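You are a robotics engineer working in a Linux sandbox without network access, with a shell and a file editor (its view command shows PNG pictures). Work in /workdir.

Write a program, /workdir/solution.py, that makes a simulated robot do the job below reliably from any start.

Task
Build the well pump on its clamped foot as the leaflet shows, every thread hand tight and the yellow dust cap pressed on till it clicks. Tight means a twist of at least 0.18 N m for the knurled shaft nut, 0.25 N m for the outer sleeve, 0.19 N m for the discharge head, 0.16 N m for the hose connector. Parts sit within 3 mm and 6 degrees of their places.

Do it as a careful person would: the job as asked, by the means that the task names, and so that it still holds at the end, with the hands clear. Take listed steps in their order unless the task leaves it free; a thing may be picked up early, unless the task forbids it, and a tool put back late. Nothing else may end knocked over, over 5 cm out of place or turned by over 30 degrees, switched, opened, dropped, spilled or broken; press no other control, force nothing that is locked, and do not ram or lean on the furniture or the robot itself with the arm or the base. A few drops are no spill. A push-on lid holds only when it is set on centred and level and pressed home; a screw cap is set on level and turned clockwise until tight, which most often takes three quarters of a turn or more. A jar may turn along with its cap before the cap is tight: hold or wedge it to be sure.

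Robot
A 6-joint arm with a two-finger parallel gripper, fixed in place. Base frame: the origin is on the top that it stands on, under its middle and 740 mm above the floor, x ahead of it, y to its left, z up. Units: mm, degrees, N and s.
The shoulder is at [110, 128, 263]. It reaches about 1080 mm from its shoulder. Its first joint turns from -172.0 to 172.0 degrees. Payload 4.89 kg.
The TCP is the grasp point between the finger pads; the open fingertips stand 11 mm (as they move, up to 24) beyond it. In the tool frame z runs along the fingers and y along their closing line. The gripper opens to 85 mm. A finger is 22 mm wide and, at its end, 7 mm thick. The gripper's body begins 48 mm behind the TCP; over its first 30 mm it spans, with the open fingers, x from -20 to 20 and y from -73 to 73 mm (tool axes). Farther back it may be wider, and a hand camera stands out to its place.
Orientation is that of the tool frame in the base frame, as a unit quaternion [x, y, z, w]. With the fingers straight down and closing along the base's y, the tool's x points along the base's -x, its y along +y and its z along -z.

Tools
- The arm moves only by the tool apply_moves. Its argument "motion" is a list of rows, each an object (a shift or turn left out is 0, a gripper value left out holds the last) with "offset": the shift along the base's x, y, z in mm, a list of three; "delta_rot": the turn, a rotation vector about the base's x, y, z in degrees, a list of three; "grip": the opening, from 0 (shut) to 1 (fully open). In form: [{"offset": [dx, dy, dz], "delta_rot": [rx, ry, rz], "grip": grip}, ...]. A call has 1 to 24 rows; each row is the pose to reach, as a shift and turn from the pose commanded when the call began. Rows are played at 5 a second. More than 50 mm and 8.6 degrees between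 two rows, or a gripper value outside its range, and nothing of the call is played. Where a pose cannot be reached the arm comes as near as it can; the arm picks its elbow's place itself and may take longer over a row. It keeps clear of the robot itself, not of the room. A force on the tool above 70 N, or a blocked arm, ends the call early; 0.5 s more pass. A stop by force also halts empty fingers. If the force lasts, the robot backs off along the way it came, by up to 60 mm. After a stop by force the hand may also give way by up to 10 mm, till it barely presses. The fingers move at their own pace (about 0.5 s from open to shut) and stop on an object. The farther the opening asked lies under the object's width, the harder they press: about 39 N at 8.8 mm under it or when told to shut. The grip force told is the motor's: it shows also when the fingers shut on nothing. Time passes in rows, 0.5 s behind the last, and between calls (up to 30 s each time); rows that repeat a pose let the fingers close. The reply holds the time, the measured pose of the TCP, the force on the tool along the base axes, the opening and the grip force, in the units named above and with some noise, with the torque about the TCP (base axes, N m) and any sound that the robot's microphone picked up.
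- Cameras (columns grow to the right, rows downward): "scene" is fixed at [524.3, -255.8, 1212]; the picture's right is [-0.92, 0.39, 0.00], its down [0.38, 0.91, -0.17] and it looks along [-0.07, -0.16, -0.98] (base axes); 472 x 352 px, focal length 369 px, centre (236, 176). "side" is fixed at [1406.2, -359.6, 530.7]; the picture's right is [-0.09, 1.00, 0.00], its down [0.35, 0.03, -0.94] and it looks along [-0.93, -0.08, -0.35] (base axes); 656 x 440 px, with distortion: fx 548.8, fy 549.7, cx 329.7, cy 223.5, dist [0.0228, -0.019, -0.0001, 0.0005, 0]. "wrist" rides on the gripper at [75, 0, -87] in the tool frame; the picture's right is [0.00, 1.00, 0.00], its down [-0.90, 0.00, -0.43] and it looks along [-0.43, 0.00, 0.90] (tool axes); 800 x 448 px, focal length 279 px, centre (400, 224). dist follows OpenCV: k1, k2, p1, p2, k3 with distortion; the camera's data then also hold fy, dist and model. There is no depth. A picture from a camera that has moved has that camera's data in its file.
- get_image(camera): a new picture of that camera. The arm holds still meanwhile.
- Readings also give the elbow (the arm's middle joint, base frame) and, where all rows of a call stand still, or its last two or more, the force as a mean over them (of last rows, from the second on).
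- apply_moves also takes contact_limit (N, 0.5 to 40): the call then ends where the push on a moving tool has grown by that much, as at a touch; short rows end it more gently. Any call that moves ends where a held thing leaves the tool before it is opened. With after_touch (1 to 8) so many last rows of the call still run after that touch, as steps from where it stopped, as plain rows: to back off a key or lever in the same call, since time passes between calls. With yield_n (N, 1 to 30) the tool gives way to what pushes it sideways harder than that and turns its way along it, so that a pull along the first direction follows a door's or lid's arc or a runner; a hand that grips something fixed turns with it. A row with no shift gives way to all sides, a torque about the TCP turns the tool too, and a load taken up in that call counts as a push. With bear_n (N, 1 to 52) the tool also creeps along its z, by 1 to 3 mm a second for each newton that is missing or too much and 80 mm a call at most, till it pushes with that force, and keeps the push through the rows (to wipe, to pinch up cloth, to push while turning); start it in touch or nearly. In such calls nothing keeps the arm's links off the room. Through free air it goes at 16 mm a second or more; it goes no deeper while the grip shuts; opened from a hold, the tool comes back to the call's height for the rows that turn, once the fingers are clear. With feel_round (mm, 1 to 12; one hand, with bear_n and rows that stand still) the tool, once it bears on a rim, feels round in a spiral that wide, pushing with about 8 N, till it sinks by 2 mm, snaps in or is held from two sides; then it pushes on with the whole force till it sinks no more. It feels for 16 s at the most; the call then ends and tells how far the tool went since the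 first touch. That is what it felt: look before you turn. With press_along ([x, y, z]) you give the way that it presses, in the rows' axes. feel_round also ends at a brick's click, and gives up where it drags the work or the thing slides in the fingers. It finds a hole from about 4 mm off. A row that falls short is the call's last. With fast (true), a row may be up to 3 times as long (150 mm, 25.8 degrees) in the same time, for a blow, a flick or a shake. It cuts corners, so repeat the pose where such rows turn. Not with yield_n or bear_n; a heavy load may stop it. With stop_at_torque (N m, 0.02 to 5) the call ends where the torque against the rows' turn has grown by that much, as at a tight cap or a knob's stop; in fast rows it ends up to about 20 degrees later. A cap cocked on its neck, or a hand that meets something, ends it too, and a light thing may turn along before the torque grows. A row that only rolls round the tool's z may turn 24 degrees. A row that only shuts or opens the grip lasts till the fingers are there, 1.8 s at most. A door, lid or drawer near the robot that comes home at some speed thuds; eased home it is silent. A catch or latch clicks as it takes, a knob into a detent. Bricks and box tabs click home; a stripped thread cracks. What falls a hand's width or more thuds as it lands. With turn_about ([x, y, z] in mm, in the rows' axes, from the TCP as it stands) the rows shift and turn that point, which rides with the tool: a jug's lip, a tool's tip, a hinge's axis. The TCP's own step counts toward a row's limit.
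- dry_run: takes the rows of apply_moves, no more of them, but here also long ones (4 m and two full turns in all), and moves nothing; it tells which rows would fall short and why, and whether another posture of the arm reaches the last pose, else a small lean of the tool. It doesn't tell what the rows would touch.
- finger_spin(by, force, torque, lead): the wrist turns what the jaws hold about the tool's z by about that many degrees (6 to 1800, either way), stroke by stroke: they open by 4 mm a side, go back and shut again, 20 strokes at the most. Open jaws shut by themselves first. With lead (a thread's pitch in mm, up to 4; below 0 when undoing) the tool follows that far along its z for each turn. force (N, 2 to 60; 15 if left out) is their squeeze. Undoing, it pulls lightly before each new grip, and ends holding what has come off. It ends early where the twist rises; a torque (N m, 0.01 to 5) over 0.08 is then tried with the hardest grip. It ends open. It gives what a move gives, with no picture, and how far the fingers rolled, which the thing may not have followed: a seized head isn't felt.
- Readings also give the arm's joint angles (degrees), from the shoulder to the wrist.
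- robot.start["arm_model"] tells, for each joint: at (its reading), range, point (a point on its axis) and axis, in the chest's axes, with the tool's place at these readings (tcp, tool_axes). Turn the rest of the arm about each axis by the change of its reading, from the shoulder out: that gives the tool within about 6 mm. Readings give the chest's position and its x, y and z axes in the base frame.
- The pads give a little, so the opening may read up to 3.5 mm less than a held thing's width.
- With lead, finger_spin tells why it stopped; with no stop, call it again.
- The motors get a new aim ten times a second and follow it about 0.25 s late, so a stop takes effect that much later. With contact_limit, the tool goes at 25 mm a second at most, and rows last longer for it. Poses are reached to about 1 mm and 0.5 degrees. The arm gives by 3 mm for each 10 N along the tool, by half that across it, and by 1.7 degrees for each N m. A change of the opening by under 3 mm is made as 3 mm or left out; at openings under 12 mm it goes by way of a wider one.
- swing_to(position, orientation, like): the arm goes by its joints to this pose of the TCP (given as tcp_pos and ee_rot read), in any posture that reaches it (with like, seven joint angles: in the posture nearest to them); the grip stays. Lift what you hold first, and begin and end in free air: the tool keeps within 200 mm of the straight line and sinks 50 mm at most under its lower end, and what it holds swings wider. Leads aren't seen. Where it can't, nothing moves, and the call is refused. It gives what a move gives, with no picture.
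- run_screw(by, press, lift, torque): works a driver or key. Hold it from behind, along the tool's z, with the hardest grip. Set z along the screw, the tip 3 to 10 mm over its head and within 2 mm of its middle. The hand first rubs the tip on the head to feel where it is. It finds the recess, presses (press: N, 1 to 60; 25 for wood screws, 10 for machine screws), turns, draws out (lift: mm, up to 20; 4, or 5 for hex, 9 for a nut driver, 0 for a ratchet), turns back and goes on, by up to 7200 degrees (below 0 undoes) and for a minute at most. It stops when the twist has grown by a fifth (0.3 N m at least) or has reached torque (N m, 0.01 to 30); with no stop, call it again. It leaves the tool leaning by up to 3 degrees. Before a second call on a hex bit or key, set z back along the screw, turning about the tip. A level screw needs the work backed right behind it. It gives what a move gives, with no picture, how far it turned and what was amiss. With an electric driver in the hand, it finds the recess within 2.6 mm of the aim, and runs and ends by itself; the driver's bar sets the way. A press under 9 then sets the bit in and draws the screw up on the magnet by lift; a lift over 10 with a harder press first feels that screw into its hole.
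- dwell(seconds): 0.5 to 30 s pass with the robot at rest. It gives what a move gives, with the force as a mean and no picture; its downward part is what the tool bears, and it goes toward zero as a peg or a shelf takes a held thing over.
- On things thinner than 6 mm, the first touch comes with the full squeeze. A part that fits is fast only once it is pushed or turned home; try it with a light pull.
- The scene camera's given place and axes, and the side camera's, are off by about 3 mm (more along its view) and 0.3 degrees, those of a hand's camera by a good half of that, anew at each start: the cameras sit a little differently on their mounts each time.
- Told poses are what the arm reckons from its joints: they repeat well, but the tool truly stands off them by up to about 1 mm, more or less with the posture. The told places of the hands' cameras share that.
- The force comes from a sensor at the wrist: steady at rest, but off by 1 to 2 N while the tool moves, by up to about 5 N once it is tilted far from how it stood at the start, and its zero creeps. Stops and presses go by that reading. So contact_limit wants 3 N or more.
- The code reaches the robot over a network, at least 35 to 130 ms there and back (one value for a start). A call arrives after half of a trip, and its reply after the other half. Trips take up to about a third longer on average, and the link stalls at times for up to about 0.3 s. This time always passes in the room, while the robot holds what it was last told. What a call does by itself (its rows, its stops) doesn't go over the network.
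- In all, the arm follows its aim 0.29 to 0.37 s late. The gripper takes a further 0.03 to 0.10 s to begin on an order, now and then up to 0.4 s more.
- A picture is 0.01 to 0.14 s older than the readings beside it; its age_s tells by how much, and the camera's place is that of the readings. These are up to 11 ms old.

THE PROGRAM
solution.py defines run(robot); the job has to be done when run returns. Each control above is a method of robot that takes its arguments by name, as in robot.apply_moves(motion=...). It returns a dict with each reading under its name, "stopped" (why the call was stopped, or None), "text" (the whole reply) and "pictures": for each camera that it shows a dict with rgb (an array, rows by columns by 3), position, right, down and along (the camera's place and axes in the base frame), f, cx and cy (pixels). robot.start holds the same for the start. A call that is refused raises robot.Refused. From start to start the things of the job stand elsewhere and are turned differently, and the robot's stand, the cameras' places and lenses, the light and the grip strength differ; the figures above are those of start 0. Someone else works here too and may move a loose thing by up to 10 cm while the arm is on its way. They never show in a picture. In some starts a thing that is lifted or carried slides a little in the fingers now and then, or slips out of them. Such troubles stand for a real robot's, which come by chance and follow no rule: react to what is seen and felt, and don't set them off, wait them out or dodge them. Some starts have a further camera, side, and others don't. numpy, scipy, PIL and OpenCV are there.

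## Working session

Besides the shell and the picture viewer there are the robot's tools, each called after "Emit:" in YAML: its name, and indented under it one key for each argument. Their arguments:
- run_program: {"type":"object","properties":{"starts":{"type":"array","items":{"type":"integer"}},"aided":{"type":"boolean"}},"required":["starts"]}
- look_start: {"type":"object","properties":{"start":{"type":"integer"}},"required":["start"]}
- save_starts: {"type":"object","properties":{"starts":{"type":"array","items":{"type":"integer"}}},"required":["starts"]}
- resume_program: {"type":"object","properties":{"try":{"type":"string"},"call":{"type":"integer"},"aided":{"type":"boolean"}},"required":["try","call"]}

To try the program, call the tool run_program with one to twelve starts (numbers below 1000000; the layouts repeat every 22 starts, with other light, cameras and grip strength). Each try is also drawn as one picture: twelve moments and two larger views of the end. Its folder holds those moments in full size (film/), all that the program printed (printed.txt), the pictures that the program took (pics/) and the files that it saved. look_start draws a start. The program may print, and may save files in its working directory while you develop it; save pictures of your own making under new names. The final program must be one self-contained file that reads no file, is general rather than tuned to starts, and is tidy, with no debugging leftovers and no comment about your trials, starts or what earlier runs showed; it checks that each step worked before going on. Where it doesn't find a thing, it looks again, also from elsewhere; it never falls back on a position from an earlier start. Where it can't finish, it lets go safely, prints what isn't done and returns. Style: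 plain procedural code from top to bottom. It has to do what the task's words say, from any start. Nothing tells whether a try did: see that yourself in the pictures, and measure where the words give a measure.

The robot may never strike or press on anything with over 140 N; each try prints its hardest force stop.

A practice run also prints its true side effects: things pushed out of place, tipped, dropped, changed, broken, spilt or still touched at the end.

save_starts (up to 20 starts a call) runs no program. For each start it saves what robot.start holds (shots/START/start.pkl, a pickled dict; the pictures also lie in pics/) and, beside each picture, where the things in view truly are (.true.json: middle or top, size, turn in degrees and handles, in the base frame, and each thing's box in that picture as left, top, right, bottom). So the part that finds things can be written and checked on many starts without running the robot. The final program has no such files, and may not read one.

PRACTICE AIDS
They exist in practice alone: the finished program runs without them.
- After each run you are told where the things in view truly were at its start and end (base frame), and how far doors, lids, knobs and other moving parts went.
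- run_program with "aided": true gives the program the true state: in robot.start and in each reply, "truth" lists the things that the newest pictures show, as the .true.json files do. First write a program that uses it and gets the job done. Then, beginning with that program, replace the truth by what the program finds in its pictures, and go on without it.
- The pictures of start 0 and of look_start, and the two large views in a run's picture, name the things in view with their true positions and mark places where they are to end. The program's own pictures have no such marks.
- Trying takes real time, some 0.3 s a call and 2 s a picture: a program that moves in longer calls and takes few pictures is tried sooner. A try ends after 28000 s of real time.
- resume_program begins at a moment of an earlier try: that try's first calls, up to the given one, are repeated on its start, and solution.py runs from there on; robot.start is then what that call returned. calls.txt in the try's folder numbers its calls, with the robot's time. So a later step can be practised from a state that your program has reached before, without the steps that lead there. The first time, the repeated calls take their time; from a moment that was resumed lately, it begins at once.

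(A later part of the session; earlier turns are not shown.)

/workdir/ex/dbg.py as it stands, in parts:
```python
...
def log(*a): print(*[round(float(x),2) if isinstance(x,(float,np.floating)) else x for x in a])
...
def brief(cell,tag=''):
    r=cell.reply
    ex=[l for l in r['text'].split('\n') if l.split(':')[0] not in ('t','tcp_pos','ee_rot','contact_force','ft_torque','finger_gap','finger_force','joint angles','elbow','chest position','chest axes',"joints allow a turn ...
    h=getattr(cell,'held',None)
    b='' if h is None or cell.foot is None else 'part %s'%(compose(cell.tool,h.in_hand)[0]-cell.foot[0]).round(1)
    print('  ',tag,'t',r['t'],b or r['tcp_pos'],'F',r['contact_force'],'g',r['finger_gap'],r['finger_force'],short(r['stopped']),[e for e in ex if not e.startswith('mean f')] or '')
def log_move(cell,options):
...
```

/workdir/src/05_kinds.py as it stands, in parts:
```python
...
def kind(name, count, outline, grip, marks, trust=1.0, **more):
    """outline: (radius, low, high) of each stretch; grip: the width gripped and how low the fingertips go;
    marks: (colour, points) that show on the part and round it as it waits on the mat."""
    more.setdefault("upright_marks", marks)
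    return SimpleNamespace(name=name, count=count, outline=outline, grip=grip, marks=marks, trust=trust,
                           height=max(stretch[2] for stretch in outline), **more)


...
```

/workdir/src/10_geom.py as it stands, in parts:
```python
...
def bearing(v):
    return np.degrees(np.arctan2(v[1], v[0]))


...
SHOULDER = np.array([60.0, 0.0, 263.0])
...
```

```bash
cd /workdir && cat src/50_grasp.py src/55_handle.py src/60_fit.py; cat tb.py
```

```text
# ---------------------------------------------------------------- choosing a grasp

def is_lying(part):
    return abs(part.pose[1][2, 2]) < 0.7


def grasp_pose(part, yaw, lean):
    """The tool's pose for gripping a part, and the part's width there."""
    axes = hand_rotation(yaw, lean)
    if is_lying(part):
        width, along, depth = part.kind.side_grip
        middle = part.pose[0] + part.pose[1][:, 2] * along
        return (middle - axes[:, 2] * (fingertip(width) - depth), axes), width
    width, low = part.kind.grip
    side = 1 if lean <= 0 else -1
    corner = part.pose[0] + UP * low + heading(yaw) * side * 11 * np.cos(np.radians(2 * lean))
    return (corner - axes @ [-11 * side, 0, fingertip(width)], axes), width


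def grasp_options(cell, part, leans, yaws):
    """The grasps of a part that have room, best first."""
    solids = all_solids(cell, part)
    options = []
    for lean in leans:
        for yaw in yaws:
            pose, width = grasp_pose(part, yaw, lean)
            gap = min(85, width + 14)
            in_hand = compose(inverse(pose), part.pose)
            balls = np.vstack([hand_balls(gap), moved_balls(part_balls(part.kind), in_hand)])
            room = room_at(pose, hand_balls(gap), solids)
            if room < 3:
                continue
            for back in (UP, -pose[1][:, 2]):
                above = shifted(pose, back * 45 / back[2] ** 0.5)
                way = [room_at(step, balls, solids) for step in line_between(pose, above, 12, 8)]
                if min(way) >= 3:
                    roll = abs(arm_joints(pose)[5])
                    score = min(room, *way, 20) - roll / 40
                    options.append(SimpleNamespace(pose=pose, above=above, width=width, gap=gap, yaw=yaw, lean=lean,
                                                   in_hand=in_hand, score=score))
                    break
    return sorted(options, key=lambda option: -option.score)


# ---------------------------------------------------------------- picking up and putting down

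ALL_YAWS = range(0, 360, 10)


def held_pose(cell):
    return compose(cell.tool, cell.held.in_hand)


def tool_for(part, pose):
    return compose(pose, inverse(part.in_hand))


def holding(cell):
    return cell.held is not None and abs(cell.gap - cell.held.width) < 4


def pick_up(cell, part, grasp):
    """Grip a part and lift it a little. False if the fingers met something or didn't get it."""
    log('PICK', part.kind.name, part.pose[0], grasp.yaw, grasp.lean, grasp.score)  #DBG
    if not travel(cell, grasp.above, grasp.gap):
        return False
    if feel_toward(cell, grasp.pose, 6):
        set_gap(cell, max(0, grasp.width - 12))
        if abs(cell.gap - grasp.width) < 3.5 and (is_lying(part) or note_grip(cell, part, grasp)):
            part.in_hand, part.width, part.open_gap = compose(inverse(cell.tool), part.pose), cell.gap, grasp.gap
            cell.held = part
            glide(cell, grasp.above, step=20)
            return holding(cell)
        brief(cell, 'bad grip')  #DBG
        set_gap(cell, grasp.gap)
    glide(cell, grasp.above, step=20)
    return False


def note_grip(cell, part, grasp):
    """See how an upright part sits in the shut fingers, and keep that for comparing later."""
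    view = snap(cell)
    seen, part.radius, part.share = fit_rim(view, part.pose, part.kind.rim)
    shift, closing = seen[0] - part.pose[0], cell.tool[1][:, 1]
    log('  grip', shift @ turn(UP * grasp.yaw), part.radius - part.kind.rim[1], part.share, cell.gap, cell.reply['finger_force'], 'y', (seen[0] - cell.tool[0]) @ closing)  #DBG
    if part.share < 0.2:
        return False
    if grasp.lean > -15:
        shift = closing * (shift @ closing)
    yaw = corner_bearing(view, seen[0] + UP * 10, 5.6)[0] if part.kind is IMPELLER else 0
    part.pose = standing_at(*(part.pose[0] + shift)[:2], yaw)
    part.seen = compose(inverse(cell.tool), seen)
    return True


def sits_as_gripped(cell):
    """Whether the held part still shows in the fingers as it did when it was gripped."""
    part, view = cell.held, snap(cell)
    before = compose(cell.tool, part.seen)
    now, radius, share = fit_rim(view, before, part.kind.rim)
    log('  in hand', (now[0] - before[0]) @ cell.tool[1], radius - part.radius, share, part.share, cell.gap - part.width)  #DBG
    return np.linalg.norm(now[0] - before[0]) < 0.8 and abs(radius - part.radius) < 0.6 and share > 0.4 * part.share


def release(cell):
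    part, cell.held = cell.held, None
    set_gap(cell, part.open_gap)


def room_for(cell, poses):
    """How well the hand can bring the held part to all these poses and open there; under 1 if it can't."""
    part = cell.held
    tools = [tool_for(part, pose) for pose in poses]
    room = min(room_at(tool, hand_balls(part.open_gap), all_solids(cell, part)) for tool in tools)
    return room if room < 1 else min(room, 15) + 12 - abs(arm_joints(tools[0])[5]) / 15


def free_places(cell, part):
    """Bare places on the mat within easy reach, the roomiest first."""
    places = bench_places(cell, 30)
    reach = np.linalg.norm((places - SHOULDER)[:, :2], axis=1)
    places = places[(reach > 360) & (reach < 760)]
    around = places[:, None] + circles(0, 45, 95)
    on_mat = np.max([sample(view, ndimage.binary_fill_holes(bench_mask(view)).astype(np.float32), around)
                     for view in cell.views], axis=0).mean(axis=1)
    room = np.min([distance_to(places + UP * z, solid) for solid in all_solids(cell, part) for z in (10, 120)], axis=0)
    merit = np.minimum(room, 170) + 400 * on_mat - np.abs(np.linalg.norm((places - SHOULDER)[:, :2], axis=1) - 540) / 6
    return places[np.argsort(-merit)][:12]


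def put_down(cell, poses_at):
    """Set the held part on a bare place, in the best of the poses that poses_at gives for that place."""
    part = cell.held
    for place in free_places(cell, part):
        merit, pose = max([(room_for(cell, (pose, shifted(pose, UP * 40))), pose) for pose in poses_at(place)],
                          key=lambda entry: entry[0])
        log('PUT', place, merit)  #DBG
        if merit > 4 and travel(cell, tool_for(part, shifted(pose, UP * 30))):
            feel_toward(cell, tool_for(part, shifted(pose, -UP * 12)), 5)
            part.pose = pose
            release(cell)
            back = -cell.aim[1][:, 2] if cell.aim[1][2, 2] > -0.75 else UP
            return glide(cell, shifted(cell.aim, back * 50), step=20)
        if not holding(cell):
            return False
    return False


def upright_poses(place):
    return [standing_at(place[0], place[1], yaw) for yaw in range(0, 360, 15)]


def put_back(cell):
    """Set the held part down on the mat as it is, standing or lying."""
    pose = held_pose(cell)
    if abs(pose[1][2, 2]) > 0.7:
        return put_down(cell, upright_poses)
    return put_down(cell, lambda place: lying_poses(cell.held.kind, place, range(0, 360, 15)))


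def lying_poses(kind, place, yaws):
    return [part_at(kind, (place[0], place[1], yaw)).pose for yaw in yaws]


def stand_up(cell, part):
    """Stand a lying part on its lower end, or first lay it where the hand can get at its upper end."""
    top = bearing(part.pose[1][:, 2])
    grasps = grasp_options(cell, part, (-45, -37, -30), (top,))
    if grasps:
        return pick_up(cell, part, grasps[0]) and put_down(cell, upright_poses)
    grasps = grasp_options(cell, part, (0, -15, 15, -30, 30), (top, top + 180))
    return bool(grasps) and pick_up(cell, part, grasps[0]) and put_down(
        cell, lambda place: lying_poses(part.kind, place, bearing(place - SHOULDER) + np.array([-70, -45, 45, 70, 135, 180, 225])))


def fetch(cell, step):
    """Pick up a part for this step, held as the step needs it. False if things aren't as they were last seen."""
    for _ in range(5):
        parts = sorted([part for part in cell.parts if part.kind is step.kind],
                       key=lambda part: np.linalg.norm(part.pose[0] - cell.foot[0]))
        if not parts:
            return False
        choices = ((part, grasp_options(cell, part, step.leans, ALL_YAWS)) for part in parts if not is_lying(part))
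        part, grasps = next((choice for choice in choices if choice[1]), (parts[0], []))
        if not inspect(cell, part, [grasp.yaw for grasp in grasps[:1]]):
            return False
        if cell.doubt and not cell.surveyed:
            return False
        if is_lying(part):
            if not stand_up(cell, part):
                return False
            continue
        yaws = [grasp.yaw for grasp in grasps[:1]]
        grasps = grasp_options(cell, part, step.leans, yaws) or grasp_options(cell, part, step.leans, ALL_YAWS)
        if grasps:
            return pick_up(cell, part, grasps[0])
        grasps = grasp_options(cell, part, (0, -15, 15, -30, 30, -45, 45), ALL_YAWS)
        if not (grasps and pick_up(cell, part, grasps[0]) and put_down(cell, upright_poses)):
            return False
    return False

# ---------------------------------------------------------------- fitting the parts

def pump_top(cell):
    return max(stretch[2] for stretch in cell.pump)


def on_axis(cell, height, axes):
    return cell.foot[0] + UP * height, axes


def bring_over(cell, step, spins):
    """Hold the part just over the pump, on its axis. False if it has shifted in the fingers on the way."""
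    part, hover = cell.held, pump_top(cell) + 5
    axes = max([cell.foot[1] @ turn(UP * spin) for spin in spins],
               key=lambda axes: room_for(cell, [on_axis(cell, height, axes) for height in (step.seat, hover)]))
    if not (travel(cell, tool_for(part, on_axis(cell, hover + 10, axes)))
            and glide(cell, tool_for(part, on_axis(cell, hover, axes)))):
        return False
    part.aim = axes
    return holding(cell) and sits_as_gripped(cell)


def lower_to(cell, height, limit, slack=2.0):
    """Lower the held part to about this height, feeling round for the way in where it catches."""
    for _ in range(3):
        goal = shifted(cell.aim, UP * (height - 4 - compose(cell.aim, cell.held.in_hand)[0][2]))
        feel_toward(cell, goal, limit)
        if held_pose(cell)[0][2] > height + slack and holding(cell):
            play(cell, [cell.aim] * 2, bear_n=8, feel_round=2.5, press_along=[0, 0, -1])
            brief(cell, 'felt round')  #DBG
        if held_pose(cell)[0][2] < height + slack or not holding(cell):
            break
    return holding(cell) and held_pose(cell)[0][2] < height + slack


def rise(cell):
    """Go straight up till the fingertips, and what they hold, are above the pump."""
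    balls = moved_balls(carried_balls(cell.gap, cell.held), cell.aim)
    glide(cell, shifted(cell.aim, UP * max(0, pump_top(cell) + 12 - np.min(balls[:, 2] - balls[:, 3]))), step=25)


def leave_on_pump(cell, step):
    cell.parts.remove(cell.held)
    release(cell)
    cell.pump = cell.pump + [(radius, low + step.seat, high + step.seat) for radius, low, high in step.kind.outline]


def tips_at(cell, height, gap, lean):
    """The tool's pose with its fingertips on either side of the pump's axis at this height."""
    axes = hand_rotation(bearing(cell.aim[1][:, 1]) - 90, lean)
    return cell.foot[0] + UP * height - axes @ [-11 if lean else 0, 0, fingertip(gap)], axes


def feel_top(cell, top, gap, lean=0):
    """How far above this height the fingertips meet the part that was fitted last."""
    level = tips_at(cell, top, gap, lean)
    glide(cell, shifted(level, UP * 22), step=20)
    set_gap(cell, gap)
    feel_toward(cell, shifted(level, -UP * 5), 4)
    log('  top', cell.tool[0][2] - level[0][2])  #DBG
    return cell.tool[0][2] - level[0][2]


def press(cell, most):
    """Push straight down, step by step, up to this force or till something snaps in. True if it snapped."""
    start = cell.force[2]
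    for _ in range(40):
        play(cell, [shifted(cell.aim, -UP * 2.5)] * 2)
        if "snap" in cell.reply["text"] or "click" in cell.reply["text"]:
            return True
        if cell.force[2] - start > most:
            break
    return False


def slide_on(cell, step):
    """Fit a part that goes to its seat freely."""
    if not (bring_over(cell, step, range(0, 360, 15)) and lower_to(cell, step.seat, step.push)):
        return False
    leave_on_pump(cell, step)
    return True


def press_on(cell, step):
    """Fit an impeller: its hexagon over the shaft's, then pressed home with the fingertips."""
    if not bring_over(cell, step, range(0, 360, 60)):
        return False
    if not lower_to(cell, 128, 12, slack=4):
        return False
    feel_toward(cell, shifted(cell.aim, UP * (step.seat - 3 - held_pose(cell)[0][2])), 30)
    brief(cell, 'pushed')  #DBG
    leave_on_pump(cell, step)
    level = tips_at(cell, step.seat + 10.5, 20, -30)
    feel_top(cell, step.seat + 10.5, 20, -30)
    press(cell, 46)
    log('  pressed', cell.tool[0][2] - level[0][2], cell.force)  #DBG
    if cell.tool[0][2] - level[0][2] > 1.5:
        raise Unfinished("an impeller won't go home")
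    return True


def twist_reading(cell, count):
    """The mean clockwise twist that the hand gives, as the wrist reads it."""
    readings = []
    for _ in range(count):
        readings.append(cell.reply["ft_torque"][2])
        note(cell, cell.robot.dwell(seconds=0.5))
    return np.mean(readings)


def tighten(cell, width, twist):
    """Grip hard and turn clockwise, degree by degree, up to this twist or till the fingers slip. Gives the twist reached."""
    open_gap, zero = cell.gap, twist_reading(cell, 8)
    set_gap(cell, max(0, width - 14))
    readings = []
    while len(readings) < 30 and (len(readings) < 3 or np.mean(readings[-3:]) < twist):
        play(cell, [(cell.aim[0], turn(-UP * (1 if len(readings) < 12 else 2.5)) @ cell.aim[1])])
        readings.append(cell.reply["ft_torque"][2] - zero)
    reached = np.mean(readings[-12:]) if len(readings) == 30 else twist_reading(cell, 5) - zero
    log('  twist', np.array(readings), reached, zero, cell.gap)  #DBG
    set_gap(cell, open_gap)
    return reached


def screw_on(cell, step):
    """Set a threaded part on, run it down and make it hand tight."""
    part, thread = cell.held, step.thread
    if not (bring_over(cell, step, range(0, 360, 15)) and lower_to(cell, thread.start, step.push, slack=4.5)):
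        return False
    leave_on_pump(cell, step)
    turns, needed = 0.0, (thread.start - step.seat) / thread.pitch
    while turns < needed + 2.5:
        height = max(step.seat, thread.start - turns * thread.pitch)
        glide(cell, tool_for(part, on_axis(cell, height, part.aim)))
        note(cell, cell.robot.finger_spin(by=360 if needed - turns < 2 else 720, lead=thread.pitch, torque=thread.spin, force=15))
        cell.aim = cell.tool
        brief(cell, 'spin')  #DBG
        turns += abs(cell.reply["fingers rolled"]) / 360
        if cell.reply["stopped"]:
            break
    glide(cell, tool_for(part, on_axis(cell, step.seat, part.aim)), part.open_gap)
    width = part.width
    if step.kind is CONNECTOR:
        width = 32
        go_to_flats(cell, step)
    reached = tighten(cell, width, thread.twist)
    rise(cell)
    proud = feel_top(cell, step.seat + step.kind.height, thread.feeler)
    if proud > 1.5 or reached < thread.least:
        raise Unfinished(f"the {step.kind.name} isn't tight on its seat")
    return True


def go_to_flats(cell, step):
    """Bring the open fingers beside two flats of the connector's hexagon."""
    yaw = bearing(cell.aim[1][:, 1]) - 90
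    rise(cell)
    view = look_from(cell, cell.foot[0] + UP * (pump_top(cell) + 160), (yaw,), (-25,))
    corner, plain = corner_bearing(view, cell.foot[0] + UP * (step.seat + 20), 17.3, (1, 0, -1))
    log('  flats', corner, plain); tru(cell, CONNECTOR.name)  #DBG
    axes = hand_rotation(yaw + wrap(corner - yaw, 60))
    grip = cell.foot[0] + UP * (step.seat + 11 + fingertip(32)), axes
    travel(cell, shifted(grip, UP * 45), 52)
    feel_toward(cell, grip, 8)


def snap_on(cell, step):
    """Set the cap on the connector and press it till it clicks."""
    if not (bring_over(cell, step, range(0, 360, 15)) and lower_to(cell, step.seat + 1.5, step.push)):
        return False
    leave_on_pump(cell, step)
    level = tips_at(cell, step.seat + step.kind.height, 0, 0)
    feel_top(cell, step.seat + step.kind.height, 0)
    clicked = press(cell, 56)
    log('  pressed', clicked, cell.tool[0][2] - level[0][2], cell.force)  #DBG
    if not clicked:
        raise Unfinished("the dust cap didn't click")
    return True


def step_for(kind, seat, fit, leans, push=6, **thread):
    """seat: the height of the fitted part's lower end; push: the force that counts as touching down."""
    return SimpleNamespace(kind=kind, seat=seat, fit=fit, leans=leans, push=push, thread=SimpleNamespace(**thread))


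ASLANT, STRAIGHT = (-25, -35, -45), (0,)
STEPS = [step_for(RING, 22, slide_on, ASLANT),
         *[step for stage in range(4) for step in (step_for(IMPELLER, 57 + 17 * stage, press_on, ASLANT),
                                                   step_for(BOWL, 54 + 17 * stage, slide_on, ASLANT))],
         step_for(SPIDER, 122, slide_on, ASLANT),
         step_for(BUSH, 124.5, slide_on, ASLANT),
         step_for(NUT, 142, screw_on, STRAIGHT, start=150.5, pitch=1.25, spin=0.2, twist=0.3, least=0.18, feeler=12),
         step_for(SLEEVE, 44, screw_on, STRAIGHT, start=50, pitch=1.5, spin=0.35, twist=0.4, least=0.25, feeler=50),
         step_for(HEAD, 158.7, screw_on, STRAIGHT, 8, start=163, pitch=1.5, spin=0.25, twist=0.33, least=0.19, feeler=28),
         step_for(POPPET, 173.5, slide_on, STRAIGHT, 12),
         step_for(CONNECTOR, 186, screw_on, STRAIGHT, start=191, pitch=1.5, spin=0.15, twist=0.38, least=0.16, feeler=12),
         step_for(CAP, 214.5, snap_on, STRAIGHT)]


# ---------------------------------------------------------------- the job

def clear_hand(cell):
    """After a step that didn't work: lift the hand and set down whatever it holds."""
    if cell.held is not None and not holding(cell):
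        log('LOST', cell.held.kind.name)  #DBG
        cell.parts.remove(cell.held)
        release(cell)
    if np.linalg.norm((cell.tool[0] - cell.foot[0])[:2]) < 60:
        rise(cell)
    if cell.held is not None and put_back(cell):
        return True
    if cell.held is not None and holding(cell):
        raise Unfinished(f"there is no place to set the {cell.held.kind.name} down")
    cell.held = None
    set_gap(cell, 85)
    return False


def carry_out(cell, step):
    cell.surveyed = False
    for _ in range(8):
        cell.doubt = False
        if fetch(cell, step) and step.fit(cell, step):
            rise(cell)
            return
        log('RETRY')  #DBG
        if not clear_hand(cell):
            take_stock(cell)
            cell.surveyed = True
    raise Unfinished(f"the {step.kind.name} couldn't be fitted")


def run(robot):
    cell = open_cell(robot)
    try:
        take_stock(cell)
        while cell.steps:
            carry_out(cell, cell.steps[0])
            cell.steps.pop(0)
        print("The pump is built.")
    except Unfinished as reason:
        print(f"Stopped: {reason}. Not done:", ", ".join(step.kind.name for step in cell.steps))
    glide(cell, raised(cell.aim, 400))
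    snap(cell); [tru(cell, k.name) for k in KINDS]  #DBG
import json,pickle,numpy as np,cv2,glob,os
from scipy.spatial.transform import Rotation as Rot
def loadpic(path):
    p=json.load(open(path[:-4]+'.json'))
    for k in ('position','right','down','along'): p[k]=np.array(p[k],float)
    p['rgb']=cv2.imread(path)[:,:,::-1].copy()
    return p
def start(i): return pickle.load(open(f'/workdir/shots/{i}/start.pkl','rb'))
def truth(i):
    th={}
    for c in ('scene','side','wrist'):
        try: t=json.load(open(f'/workdir/shots/{i}/pics/000_{c}.true.json'))['things']
        except Exception as e: continue
        for x in t: th[(x['name'],tuple(x['centre']))]=x
    return list(th.values())
def ray(p,u,v):
    x=(u-p['cx'])/p['f']; y=(v-p['cy'])/p.get('fy',p['f'])
    d=p['right']*x+p['down']*y+p['along']
    return d/np.linalg.norm(d)
def onz(p,u,v,z):
    d=ray(p,u,v); return p['position']+d*(z-p['position'][2])/d[2]
def proj(p,X):
    d=np.asarray(X,float)-p['position']; z=d@p['along']
    return np.stack([p['cx']+p['f']*(d@p['right'])/z,p['cy']+p.get('fy',p['f'])*(d@p['down'])/z],-1)
def tri(obs):
    A=np.zeros((3,3));b=np.zeros(3)
    for p,u,v in obs:
        d=ray(p,u,v);M=np.eye(3)-np.outer(d,d);A+=M;b+=M@p['position']
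    return np.linalg.solve(A,b)
def save(name,rgb): cv2.imwrite('/workdir/tmp/'+name+'.png',np.ascontiguousarray(rgb[:,:,::-1]))
def tile(ims,cols):
    h=max(i.shape[0] for i in ims);w=max(i.shape[1] for i in ims)
    rows=(len(ims)+cols-1)//cols
    m=np.zeros((rows*h,cols*w,3),np.uint8)
    for k,i in enumerate(ims): m[k//cols*h:k//cols*h+i.shape[0],k%cols*w:k%cols*w+i.shape[1]]=i
    return m
def ortho(p,c,z,half,res=0.2):
    n=int(round(half/res)); g=np.arange(-n,n+1)*res
    X,Y=np.meshgrid(c[0]+g,c[1]-g)
    uv=proj(p,np.stack([X,Y,np.full_like(X,z)],-1)).astype(np.float32)
    return cv2.remap(p['rgb'],uv[...,0],uv[...,1],cv2.INTER_CUBIC)
def gain(i,k=1.4): return np.clip(i*float(k),0,255).astype(np.uint8)
def up(i,k): return cv2.resize(i,None,fx=k,fy=k,interpolation=cv2.INTER_CUBIC)
def pics(run,cam='wrist'):
    d=sorted(glob.glob(f'/workdir/runs/{run:03d}_*'))[0]
    return [loadpic(f) for f in sorted(glob.glob(d+f'/pics/*{cam}.png'))]
from scipy.optimize import least_squares
from scipy import ndimage as ndi
def corrected(p,k):
    M=np.stack([p['right'],p['down'],p['along']],1)
    q=dict(p); q['position']=p['position']+M@k[:3]
    M2=M@Rot.from_rotvec(np.radians(k[3:6])).as_matrix()
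    q['right'],q['down'],q['along']=M2.T
    return q
def onzs(p,uv,z):
    uv=np.asarray(uv,float)
    d=p['right']*((uv[...,:1]-p['cx'])/p['f'])+p['down']*((uv[...,1:]-p['cy'])/p.get('fy',p['f']))+p['along']
    return p['position']+d*((z-p['position'][2])/d[...,2:])
def redges(p,c,z,r,w,sign,n=72,minstep=15):
    a=np.arange(n)*2*np.pi/n; s=np.arange(-w,w+.01,.1)
    X=np.stack([c[0]+np.outer(np.cos(a),r+s),c[1]+np.outer(np.sin(a),r+s),np.full((n,len(s)),z)],-1)
    uv=proj(p,X).astype(np.float32)
    I=cv2.remap(p['rgb'].astype(np.float32),uv[...,0],uv[...,1],cv2.INTER_LINEAR)
    g=ndi.gaussian_filter1d(I,3,axis=1,order=1)*10
    g=np.linalg.norm(g,axis=2) if sign==0 else sign*g.mean(2)
    k=g[:,1:-1].argmax(1)+1; i=np.arange(n)
    ok=(g[i,k]>minstep)&(k>1)&(k<len(s)-2)
    return uv[i,k][ok]
def circfit(P,c0,r=None,fs=.15):
    f=lambda x:np.linalg.norm(P[:,:2]-x[:2],axis=1)-(x[2] if r is None else r)
    x0=list(c0[:2])+([np.median(np.linalg.norm(P[:,:2]-c0[:2],axis=1))] if r is None else [])
    o=least_squares(f,x0,loss='cauchy',f_scale=fs)
    return o.x,f(o.x)
def drawcirc(img,p,c,z,r,k,off,col=(255,0,255),n=90):
    a=np.arange(n)*2*np.pi/n
    uv=proj(p,np.stack([c[0]+r*np.cos(a),c[1]+r*np.sin(a),np.full(n,z)],-1))
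    uv=(uv-off+.5)*k-.5
    for q in uv: cv2.circle(img,(int(round(q[0])),int(round(q[1]))),1,col,-1)
def front(p,c,z0,z1,half,res=0.1,grid=5):
    d=np.array(c[:2])-p['position'][:2]; d/=np.linalg.norm(d); t=np.array([d[1],-d[0]])
    g=np.arange(-half,half+1e-6,res); z=np.arange(z1,z0-1e-6,-res)
    G,Z=np.meshgrid(g,z)
    uv=proj(p,np.stack([c[0]+G*t[0],c[1]+G*t[1],Z],-1)).astype(np.float32)
    im=gain(cv2.remap(p['rgb'],uv[...,0],uv[...,1],cv2.INTER_CUBIC))
    for zz in np.arange(np.ceil(z0/grid)*grid,z1+.1,grid):
        y=int(round((z1-zz)/res)); im[y:y+1,::6]=(255,0,255); cv2.putText(im,'%d'%zz,(2,y-2),0,.45,(255,255,0))
    for xx in np.arange(-(half//grid)*grid,half+.1,grid):
        x=int(round((xx+half)/res)); im[::6,x:x+1]=(255,0,255)
    return im
def top(p,c,z,half,res=0.1,grid=5):
    im=gain(ortho(p,c,z,half,res))
    for xx in np.arange(-(half//grid)*grid,half+.1,grid):
        x=int(round((xx+half)/res)); im[::6,x:x+1]=(255,0,255); im[x:x+1,::6]=(255,0,255)
    return im
def rpics(name,cam='wrist'):
    return [loadpic(f) for f in sorted(glob.glob(f'/workdir/runs/{name}/pics/*{cam}.png'))]
SURVEYS={0:'021_start0',1:'021_start1',35:'021_start35',36:'024_start36',**{i:'024_start%d'%i for i in range(2,13)}}
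def load_src(G):
    exec(''.join(open(f).read() for f in sorted(glob.glob('/workdir/src/*.py'))+['/workdir/ex/dbg.py']),G)
```

```bash
cd /workdir && python3 - <<'E'
import re
def sub(f,a,b):
    s=open(f).read(); assert a in s,(f,a); open(f,'w').write(s.replace(a,b,1))
sub('src/50_grasp.py','score = min(room, *way, 20) - roll / 40','score = min(room, *way, 20) - roll / 40 - abs(lean - leans[0]) / 2')
sub('src/55_handle.py',"    return np.linalg.norm(now[0] - before[0]) < 0.8 and","    true_in_hand(cell, part)  #DBG\n    return True  #DBG\n    return np.linalg.norm(now[0] - before[0]) < 0.8 and")
sub('src/55_handle.py',"    if part.share < 0.2:\n","    true_in_hand(cell, part)  #DBG\n    if part.share < 0.2:\n")
sub('src/55_handle.py',"""np.abs(np.linalg.norm((places - SHOULDER)[:, :2], axis=1) - 540) / 6
""","""np.abs(np.linalg.norm((places - SHOULDER)[:, :2], axis=1) - 540) / 6
    merit -= np.linalg.norm(places - cell.foot[0], axis=1) / 8 + 3 * np.maximum(0, np.abs(bearing((places - SHOULDER).T)) - 70)
""")
open('ex/dbg.py','a').write('''def true_in_hand(cell,part):
    T=[t for t in getattr(cell,'truth',[]) if t['name']==part.kind.name]
    if T:
        t=min(T,key=lambda t:np.linalg.norm(t['centre']-cell.tool[0]))
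        log('   true',(t['centre']-cell.tool[0])@cell.tool[1],'tilt',t['tilt'],'yaw',t['yaw'],'off axis',(t['centre']-cell.foot[0])[:2] if np.linalg.norm((t['centre']-cell.foot[0])[:2])<20 else '')
''')
E
./mk </dev/null; python3 -c "
import json;print(json.load(open('shots/3/pics/000_scene.true.json'))['things'][:3])"; ls runs | tail -3
```

```text
[{'name': 'strainer ring', 'centre': [556.0, -651.0, 11.0], 'size': [58.0, 58.0, 22.0], 'yaw': 57.0, 'tilt': 0, 'foot_top_z': [0.0, 22.0], 'box': [172, 174, 192, 194]}, {'name': 'stage impeller', 'centre': [479.0, -524.0, 5.0], 'size': [40.0, 40.0, 10.0], 'yaw': 86.0, 'tilt': 0, 'foot_top_z': [0.0, 11.0], 'box': [223, 186, 236, 200]}, {'name': 'diffuser bowl', 'centre': [534.0, -447.0, 10.0], 'size': [51.0, 51.0, 20.0], 'yaw': -149.0, 'tilt': 0, 'foot_top_z': [0.0, 20.0], 'box': [228, 213, 245, 231]}]
025_start17
025_start18
026_start18
```

Emit:
run_program:
  starts: [3]
  aided: true

```text
start 3: the program ran to its end; ended at 677 s after 333 calls; force stops 1, the hardest at 70 N; side effects: none; picture: runs/027_start3/film.png
truly, at the start (base frame, mm): strainer ring middle [556.0, -651.0, 11.0], turned 57.0 degrees; stage impeller middle [479.0, -524.0, 5.0], turned 86.0 degrees; diffuser bowl middle [534.0, -447.0, 10.0], turned -149.0 degrees; stage impeller middle [658.0, -642.0, 5.0], turned 24.0 degrees; diffuser bowl middle [279.0, -564.0, 10.0], turned 179.0 degrees; stage impeller middle [393.0, -484.0, 5.0], turned 24.0 degrees; diffuser bowl middle [632.0, -518.0, 10.0], turned -176.0 degrees; stage impeller middle [495.0, -774.0, 5.0], turned -70.0 degrees; diffuser bowl middle [656.0, -800.0, 10.0], turned -162.0 degrees; bearing spider middle [440.0, -361.0, 6.0], turned -71.0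 degrees; shaft bush middle [585.0, -569.0, 9.0], turned -117.0 degrees; valve poppet middle [127.0, -344.0, 17.0], turned -20.0 degrees; knurled shaft nut middle [352.0, -394.0, 5.0], turned 55.0 degrees; outer sleeve middle [304.0, -254.0, 30.0], turned 158.0 degrees; discharge head middle [187.0, -392.0, 18.0], turned -48.0 degrees; hose connector middle [216.0, -314.0, 16.0], turned -44.0 degrees
truly, at the end (base frame, mm): strainer ring middle [290.0, -432.0, 33.0], turned 71.0 degrees; stage impeller middle [290.0, -432.0, 79.0], turned 75.0 degrees; diffuser bowl middle [290.0, -432.0, 81.0], turned -165.0 degrees; stage impeller middle [290.0, -431.0, 113.0], turned 74.0 degrees; diffuser bowl middle [290.0, -432.0, 64.0], turned 178.0 degrees; stage impeller middle [290.0, -431.0, 62.0], turned 12.0 degrees; diffuser bowl middle [290.0, -432.0, 98.0], turned -147.0 degrees; stage impeller middle [290.0, -432.0, 96.0], turned -165.0 degrees; diffuser bowl middle [291.0, -431.0, 115.0], turned -43.0 degrees; bearing spider middle [290.0, -431.0, 128.0], turned -87.0 degrees; shaft bush middle [290.0, -431.0, 134.0], turned -132.0 degrees; valve poppet middle [127.0, -344.0, 17.0], turned -20.0 degrees; knurled shaft nut middle [290.0, -431.0, 147.0], turned 72.0 degrees; outer sleeve middle [304.0, -254.0, 30.0], turned 158.0 degrees; discharge head middle [187.0, -392.0, 18.0], turned -48.0 degrees; hose connector middle [216.0, -314.0, 16.0], turned -44.0 degrees
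5
PICK knurled shaft nut [ 352.31 -393.04    0.  ] 220 15 1.35
  grip [-2.92 -0.23  0.  ] -0.28 0.86 26.0 41.9 y -0.43
   true [ 0.37  0.37 23.08] tilt 0 yaw 55.0 off axis 
PUT [ 543.43 -481.28    0.  ] 26.55
   {'contact_limit': 5} t 450.4 part [253.3 -50.4  -0.4] F [0.2, 1.4, 1.4] g 26.0 41.6 TOUCH ['stops so far: 1, the hardest at 70 N']
rim [ 1.09  0.24 -5.  ] -0.14 0.94
PICK knurled shaft nut [ 544.52 -481.04    0.  ] 300 0 19.9
  grip [-1.89 -0.09  0.  ] 0.55 0.9 26.0 41.8 y 0.14
   true [-0.08 -0.7  20.  ] tilt 0 yaw 145.0 off axis 
  in hand [ 0.17 -0.07  0.  ] 0.02 0.78 0.9 0.0
   true [-0.04 -0.28 20.3 ] tilt 0 yaw 129.0 off axis [-0.11 -0.5 ]
   {'contact_limit': 6} t 474.1 part [  0.2  -0.3 150. ] F [0.4, 1.1, 1.6] g 26.0 41.2 TOUCH ['stops so far: 1, the hardest at 70 N']
   spin t 526.5 [290.7, -431.9, 174.0] F [0.1, 1.0, 0.3] g 38.9 0.0  ['stops so far: 1, the hardest at 70 N', 'fingers rolled: 720.0', 'strokes: 6']
   spin t 577.6 [290.6, -431.3, 171.1] F [0.8, 1.3, -0.2] g 38.4 0.1  ['stops so far: 1, the hardest at 70 N', 'fingers rolled: 720.0', 'strokes: 6']
   spin t 630.7 [290.3, -431.7, 166.7] F [0.4, 1.2, -0.2] g 38.4 0.0  ['stops so far: 1, the hardest at 70 N', 'fingers rolled: 720.0', 'strokes: 6']
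   spin t 645.9 [290.0, -431.4, 168.5] F [0.6, 1.1, -0.1] g 38.9 0.1 the twist at the wrist rose to the torque asked for ['stops so far: 1, the hardest at 70 N', 'fingers rolled: 45.0', 'strokes: 2', 'stopped: the twist at the wrist rose to the torque asked for']
  twist [0.06 0.28 0.22 0.3  0.32 0.31] 0.15 -0.03 26.0
   {'contact_limit': 4} t 673.8 [290.5, -430.4, 176.5] F [0.3, 0.8, 1.4] g 11.5 0.1 TOUCH ['stops so far: 1, the hardest at 70 N']
  top 0.8
Stopped: the knurled shaft nut isn't tight on its seat. Not done: knurled shaft nut, outer sleeve, discharge head, valve poppet, hose connector, dust cap
   truth [290.0, -432.0, 33.0] [22.0, 44.0] 71.0 0
   truth [290.0, -432.0, 79.0] [74.0, 85.0] 75.0 0
   truth [290.0, -431.0, 113.0] [108.0, 119.0] 74.0 0
   truth [290.0, -431.0, 62.0] [57.0, 68.0] 12.0 0
   truth [290.0, -432.0, 96.0] [91.0, 101.0] -165.0 0
   truth [290.0, -432.0, 81.0] [71.0, 91.0] -165.0 0
   truth [290.0, -432.0, 64.0] [54.0, 74.0] 178.0 0
   truth [290.0, -432.0, 98.0] [88.0, 108.0] -147.0 0
   truth [291.0, -431.0, 115.0] [105.0, 125.0] -43.0 0
   truth [290.0, -431.0, 128.0] [122.0, 134.0] -87.0 0
   truth [290.0, -431.0, 134.0] [125.0, 142.0] -132.0 0
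   truth [290.0, -431.0, 147.0] [142.0, 152.0] 72.0 0
```

```bash
cd /workdir && sed -i "s/if not e.startswith('mean f')\]/if not e.startswith(('mean f','stops so','strokes','stopped: '))]/" ex/dbg.py; ./pr 27 150 | sed "s/\['stops so.*//" | head -150
```

```text
leaflet [ 340.72 -762.88  132.75] 2.17
foot 0.91 [ 288.38 -432.29  134.  ]
seal -32.15 [ 288.6 -429.1    0. ] 9.96 0.78
seal 27.85 [ 287.62 -430.94    0.  ] 10.02 0.72
seal 87.85 [ 289.48 -432.49    0.  ] 9.92 0.79
seal 147.85 [ 291.75 -432.22    0.  ] 9.96 0.78
seal 207.85 [ 292.42 -430.03    0.  ] 9.94 0.74
seal 267.85 [ 290.76 -428.21    0.  ] 10.01 0.81
calib [ 290.11 -430.5    -0.48    1.89    0.25   -0.08   -0.02    0.09] res [ 0.04 -0.21 -0.19  0.06 -0.02  0.12  0.06  0.03  0.15 -0.06 -0.06  0.06]
17 bus 1.00/1 imp 0.99/1 sle 0.99/3 imp 0.98/3 imp 0.98/1 imp 0.97/3 rin 0.97/2 nut 0.97/3 bow 0.96/2 hea 0.95/2 bow 0.95/4 cap 0.95/-1 bow 0.94/3 bow
rim [ -0.56  -0.62 -11.  ] 0.01 0.85
PICK strainer ring [ 556.27 -649.86    0.  ] 270 -25 19.43
  grip [-0.83 -0.02  0.  ] -0.31 0.86 58.0 42.1 y -0.49
   true [-2.88 -0.73 17.84] tilt 0 yaw 57.0 off axis 
  in hand [-0.02  1.06 -0.01] -0.48 0.44 0.86 0.0
   true [-2.92 -0.43 18.07] tilt 0 yaw 71.0 off axis [-0.11 -0.5 ]
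   {'contact_limit': 6} t 93.4 part [-0.3 -0.2 22.2] F [-1.1, 0.9, 0.5] g 58.0 41.7 TOUCH 
rim [-2.17  0.57 -5.25] -0.09 0.96
PICK stage impeller [ 393.35 -483.25    0.  ] 290 -25 19.97
  grip [-0.7  -0.21  0.  ] -0.31 0.83 39.9 40.9 y 0.01
   true [-3.73 -0.36 22.52] tilt 0 yaw 24.0 off axis 
  in hand [ 0.15 -0.27  0.07] 0.08 0.71 0.83 0.0
   true [-3.81 -0.41 22.01] tilt 0 yaw 12.0 off axis [-0.11 -1.5 ]
   pushed t 119.6 part [-0.2  0.3 56.5] F [-0.8, 3.1, 10.3] g 39.9 42.1  
   {'contact_limit': 4} t 125.7 [290.7, -433.0, 93.7] F [-0.8, 0.3, 0.0] g 19.5 0.0 TOUCH 
  top 0.18
  pressed -0.32 [-3.6 11.3 46.6]
rim [ -2.93   0.76 -10.  ] 0.14 0.89
PICK diffuser bowl [ 279.21 -562.85    0.  ] 280 -25 19.97
  grip [-0.79 -0.18  0.  ] 0.29 0.97 50.8 42.5 y 0.02
   true [-2.09 -0.04 17.49] tilt 0 yaw 179.0 off axis 
  in hand [ 0.08 -0.23  0.04] 0.1 0.54 0.97 0.0
   true [-2.51 -0.16 16.95] tilt 0 yaw 178.0 off axis [-0.11 -1.5 ]
   {'contact_limit': 6} t 156.9 part [-0.1  0.1 53.9] F [-0.5, 0.5, 0.3] g 50.8 41.6 TOUCH 
rim [-0.51  0.05 -5.25] -0.11 0.97
PICK stage impeller [ 478.97 -522.63    0.  ] 300 -25 19.95
  grip [-0.66 -0.04  0.  ] -0.36 0.85 39.9 41.6 y 0.02
   true [-3.02 -0.07 22.54] tilt 0 yaw 86.0 off axis 
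  in hand [0.19 0.18 0.09] 0.07 0.71 0.85 0.0
   true [-3.02  0.14 22.76] tilt 0 yaw 75.0 off axis [ 0.89 -0.5 ]
   pushed t 183.2 part [-0.   0.1 73.9] F [-1.6, 4.0, 7.7] g 39.9 41.7  
   {'contact_limit': 4} t 189.5 [290.9, -433.1, 110.5] F [-0.7, 0.8, 0.5] g 19.5 0.1 TOUCH 
  top -0.02
    t 192.6 [290.6, -433.5, 110.6] F [0.3, -0.1, 0.4] g 19.5 0.2 the force on the tool passed its limit at 70 N (the readings are from after the stop)
  pressed -0.52 [-4.  13.  50.6]
rim [  1.77   2.35 -10.  ] 0.16 1.0
PICK diffuser bowl [ 534.07 -446.7     0.  ] 300 -25 19.91
  grip [-1.   -0.19  0.  ] 0.26 1.0 50.8 41.8 y 0.14
   true [-1.79  0.14 17.81] tilt 0 yaw -149.0 off axis 
  in hand [-0.16 -0.52 -0.07] 0.07 0.6 1.0 0.0
   true [-1.61 -0.45 17.8 ] tilt 0 yaw -165.0 off axis [-0.11 -1.5 ]
   {'contact_limit': 6} t 225.5 part [ 0.2 -0.5 70.9] F [-0.8, 1.4, -0.1] g 50.8 42.1 TOUCH 
rim [ 0.02 -2.24 -5.25] -0.07 0.96
PICK stage impeller [ 495.61 -773.51    0.  ] 20 -25 17.96
  grip [-0.55  0.38  0.  ] -0.32 0.88 39.9 42.0 y 0.58
   true [-2.34 -0.04 23.05] tilt 0 yaw -70.0 off axis 
  in hand [ 0.76 -0.57  0.35] 0.06 0.72 0.88 0.0
   true [-2.75  0.05 22.44] tilt 0 yaw -166.0 off axis [-0.11 -0.5 ]
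   {'contact_limit': 12} t 256.0 part [  0.2  -0.5 129.9] F [0.4, -1.2, -4.5] g 39.9 41.9 TOUCH 
   pushed t 258.4 part [ 0.4 -0.4 93.3] F [-0.8, 2.3, 14.6] g 39.9 41.4  
   {'contact_limit': 4} t 264.9 [290.6, -432.6, 129.9] F [-0.9, 0.5, 0.4] g 19.5 0.1 TOUCH 
  top 2.38
  pressed -0.42 [-1.4 10.7 50.7]
rim [  3.6    2.55 -10.  ] 0.16 0.89
PICK diffuser bowl [ 631.84 -517.      0.  ] 260 -25 19.01
  grip [-0.88 -0.32  0.  ] 0.21 0.89 50.8 41.1 y -0.57
   true [-2.63  0.12 16.98] tilt 0 yaw -176.0 off axis 
  in hand [0.99 0.28 0.46] -1.01 0.46 0.89 0.0
   true [-2.36  0.12 17.21] tilt 0 yaw -147.0 off axis [ 0.89 -1.5 ]
   {'contact_limit': 6} t 298.8 part [-0.2 -0.4 87.9] F [0.1, 0.8, 0.4] g 50.8 40.2 TOUCH 
rim [ 1.84  0.55 -5.25] -0.04 0.85
PICK stage impeller [ 658.38 -640.53    0.  ] 240 -25 18.61
  grip [-0.28 -0.36  0.  ] -0.32 0.85 39.7 41.2 y -0.35
   true [-3.47 -0.08 22.33] tilt 0 yaw 24.0 off axis 
  in hand [0.2  0.44 0.09] 0.0 0.75 0.85 0.0
   true [-3.82 -0.03 21.39] tilt 0 yaw 74.0 off axis [ 0.89 -0.5 ]
   pushed t 325.6 part [ -0.2   0.4 107.7] F [-0.8, 2.6, 8.5] g 39.7 41.9  
   {'contact_limit': 4} t 331.7 [290.9, -432.6, 144.7] F [-0.6, 0.7, 0.6] g 19.5 0.1 TOUCH 
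  top 0.18
  pressed -0.62 [-6.5 11.7 51. ]
rim [  0.57  -4.61 -10.  ] 0.22 1.0
PICK diffuser bowl [ 656.88 -798.47    0.  ] 170 -35 11.82
  grip [-0.13 -0.86  0.  ] 0.13 0.94 50.8 42.2 y -0.44
   true [-4.08 -0.11 17.78] tilt 0 yaw -162.0 off axis 
  in hand [ 0.79 -1.23  0.56] -0.66 0.4 0.94 0.0
   true [-3.89 -0.75 18.03] tilt 0 yaw -43.0 off axis [-0.11  0.5 ]
   {'contact_limit': 6} t 368.9 part [  0.   -0.7 104.7] F [-0.8, 1.3, -0.2] g 50.8 41.8 TOUCH 
rim [-1.83  1.7  -6.  ] 0.0 0.86
PICK bearing spider [ 440.58 -359.96    0.  ] 300 -25 19.97
  grip [-1.24  0.52  0.  ] -0.3 0.88 50.8 41.8 y 0.34
   true [-2.89  0.16 20.05] tilt 0 yaw -71.0 off axis 
  in hand [0.06 0.95 0.03] 0.72 0.17 0.88 0.0
   true [-2.96 -0.3  20.24] tilt 0 yaw -87.0 off axis [-0.11 -1.5 ]
   {'contact_limit': 6} t 391.9 part [ -0.   -0.3 122.1] F [-0.7, 1.2, 0.0] g 50.8 41.9 TOUCH 
rim [ 1.29  0.44 -9.  ] 0.09 0.94
PICK shaft bush [ 584.9  -568.04    0.  ] 300 -25 19.95
  grip [-0.92 -0.44  0.  ] 0.37 0.97 23.9 41.5 y -0.31
   true [-6.48 -0.26 28.53] tilt 0 yaw -116.0 off axis 
  in hand [-0.12  0.49 -0.06] 0.06 0.85 0.97 0.0
   true [-6.01  0.19 28.95] tilt 0 yaw -132.0 off axis [ 0.89 -0.5 ]
   {'contact_limit': 6} t 417.6 part [ -0.1   0.3 124.5] F [0.2, 0.7, 0.1] g 23.9 41.6 TOUCH 
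rim [-2.11 -1.18 -5.  ] 0.08 0.85
PICK knurled shaft nut [ 352.31 -393.04    0.  ] 220 15 1.35
  grip [-2.92 -0.23  0.  ] -0.28 0.86 26.0 41.9 y -0.43
   true [ 0.37  0.37 23.08] tilt 0 yaw 55.0 off axis 
PUT [ 543.43 -481.28    0.  ] 26.55
   {'contact_limit': 5} t 450.4 part [253.3 -50.4  -0.4] F [0.2, 1.4, 1.4] g 26.0 41.6 TOUCH 
rim [ 1.09  0.24 -5.  ] -0.14 0.94
PICK knurled shaft nut [ 544.52 -481.04    0.  ] 300 0 19.9
  grip [-1.89 -0.09  0.  ] 0.55 0.9 26.0 41.8 y 0.14
   true [-0.08 -0.7  20.  ] tilt 0 yaw 145.0 off axis 
  in hand [ 0.17 -0.07  0.  ] 0.02 0.78 0.9 0.0
   true [-0.04 -0.28 20.3 ] tilt 0 yaw 129.0 off axis [-0.11 -0.5 ]
   {'contact_limit': 6} t 474.1 part [  0.2  -0.3 150. ] F [0.4, 1.1, 1.6] g 26.0 41.2 TOUCH 
   spin t 526.5 [290.7, -431.9, 174.0] F [0.1, 1.0, 0.3] g 38.9 0.0  
   spin t 577.6 [290.6, -431.3, 171.1] F [0.8, 1.3, -0.2] g 38.4 0.1  
   spin t 630.7 [290.3, -431.7, 166.7] F [0.4, 1.2, -0.2] g 38.4 0.0  
   spin t 645.9 [290.0, -431.4, 168.5] F [0.6, 1.1, -0.1] g 38.9 0.1 the twist at the wrist rose to the torque asked for 
  twist [0.06 0.28 0.22 0.3  0.32 0.31] 0.15 -0.03 26.0
   {'contact_limit': 4} t 673.8 [290.5, -430.4, 176.5] F [0.3, 0.8, 1.4] g 11.5 0.1 TOUCH 
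  top 0.8
Stopped: the knurled shaft nut isn't tight on its seat. Not done: knurled shaft nut, outer sleeve, discharge head, valve poppet, hose connector, dust 
   truth [290.0, -432.0, 33.0] [22.0, 44.0] 71.0 0
   truth [290.0, -432.0, 79.0] [74.0, 85.0] 75.0 0
   truth [290.0, -431.0, 113.0] [108.0, 119.0] 74.0 0
   truth [290.0, -431.0, 62.0] [57.0, 68.0] 12.0 0
   truth [290.0, -432.0, 96.0] [91.0, 101.0] -165.0 0
   truth [290.0, -432.0, 81.0] [71.0, 91.0] -165.0 0
   truth [290.0, -432.0, 64.0] [54.0, 74.0] 178.0 0
   truth [290.0, -432.0, 98.0] [88.0, 108.0] -147.0 0
   truth [291.0, -431.0, 115.0] [105.0, 125.0] -43.0 0
   truth [290.0, -431.0, 128.0] [122.0, 134.0] -87.0 0
   truth [290.0, -431.0, 134.0] [125.0, 142.0] -132.0 0
   truth [290.0, -431.0, 147.0] [142.0, 152.0] 72.0 0
```

```bash
cd /workdir; grep -n "" runs/027_start3/calls.txt | sed -n '1,3p;56,70p;88,104p;305,340p' | cut -c1-200
```

```text
1:1 3.1 s apply_moves
2:2 5.0 s apply_moves
3:3 7.9 s apply_moves
56:56 96.7 s apply_moves
57:57 99.7 s apply_moves
58:58 100.8 s apply_moves
59:59 100.8 s get_image
60:60 102.2 s apply_moves
61:61 104.7 s apply_moves
62:62 106.3 s apply_moves
63:63 107.4 s apply_moves
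64:64 107.5 s get_image
65:65 109.0 s apply_moves
66:66 111.9 s apply_moves
67:67 113.0 s apply_moves
68:68 114.0 s apply_moves
69:69 114.1 s get_image
70:70 116.1 s apply_moves
88:88 143.7 s apply_moves
89:89 144.7 s apply_moves
90:90 144.8 s get_image
91:91 146.3 s apply_moves
92:92 149.5 s apply_moves
93:93 150.6 s apply_moves
94:94 151.7 s apply_moves
95:95 151.7 s get_image
96:96 156.9 s apply_moves
97:97 158.2 s apply_moves
98:98 160.0 s apply_moves
99:99 163.7 s apply_moves
100:100 164.7 s apply_moves
101:101 164.8 s get_image
102:102 166.2 s apply_moves
103:103 168.6 s apply_moves
104:104 169.9 s apply_moves
305:305 647.0 s apply_moves
306:306 648.0 s dwell
307:307 649.1 s dwell
308:308 650.2 s dwell
309:309 651.2 s dwell
310:310 652.3 s dwell
311:311 653.4 s dwell
312:312 654.4 s dwell
313:313 655.5 s dwell
314:314 656.7 s apply_moves
315:315 657.6 s apply_moves
316:316 658.5 s apply_moves
317:317 659.4 s apply_moves
318:318 660.2 s apply_moves
319:319 661.1 s apply_moves
320:320 662.0 s apply_moves
321:321 663.0 s dwell
322:322 664.1 s dwell
323:323 665.2 s dwell
324:324 666.2 s dwell
325:325 667.3 s dwell
326:326 668.5 s apply_moves
327:327 669.6 s apply_moves
328:328 670.7 s apply_moves
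329:329 672.0 s apply_moves
330:330 673.8 s apply_moves
331:331 675.9 s apply_moves
332:332 677.0 s apply_moves
333:333 677.0 s get_image
```

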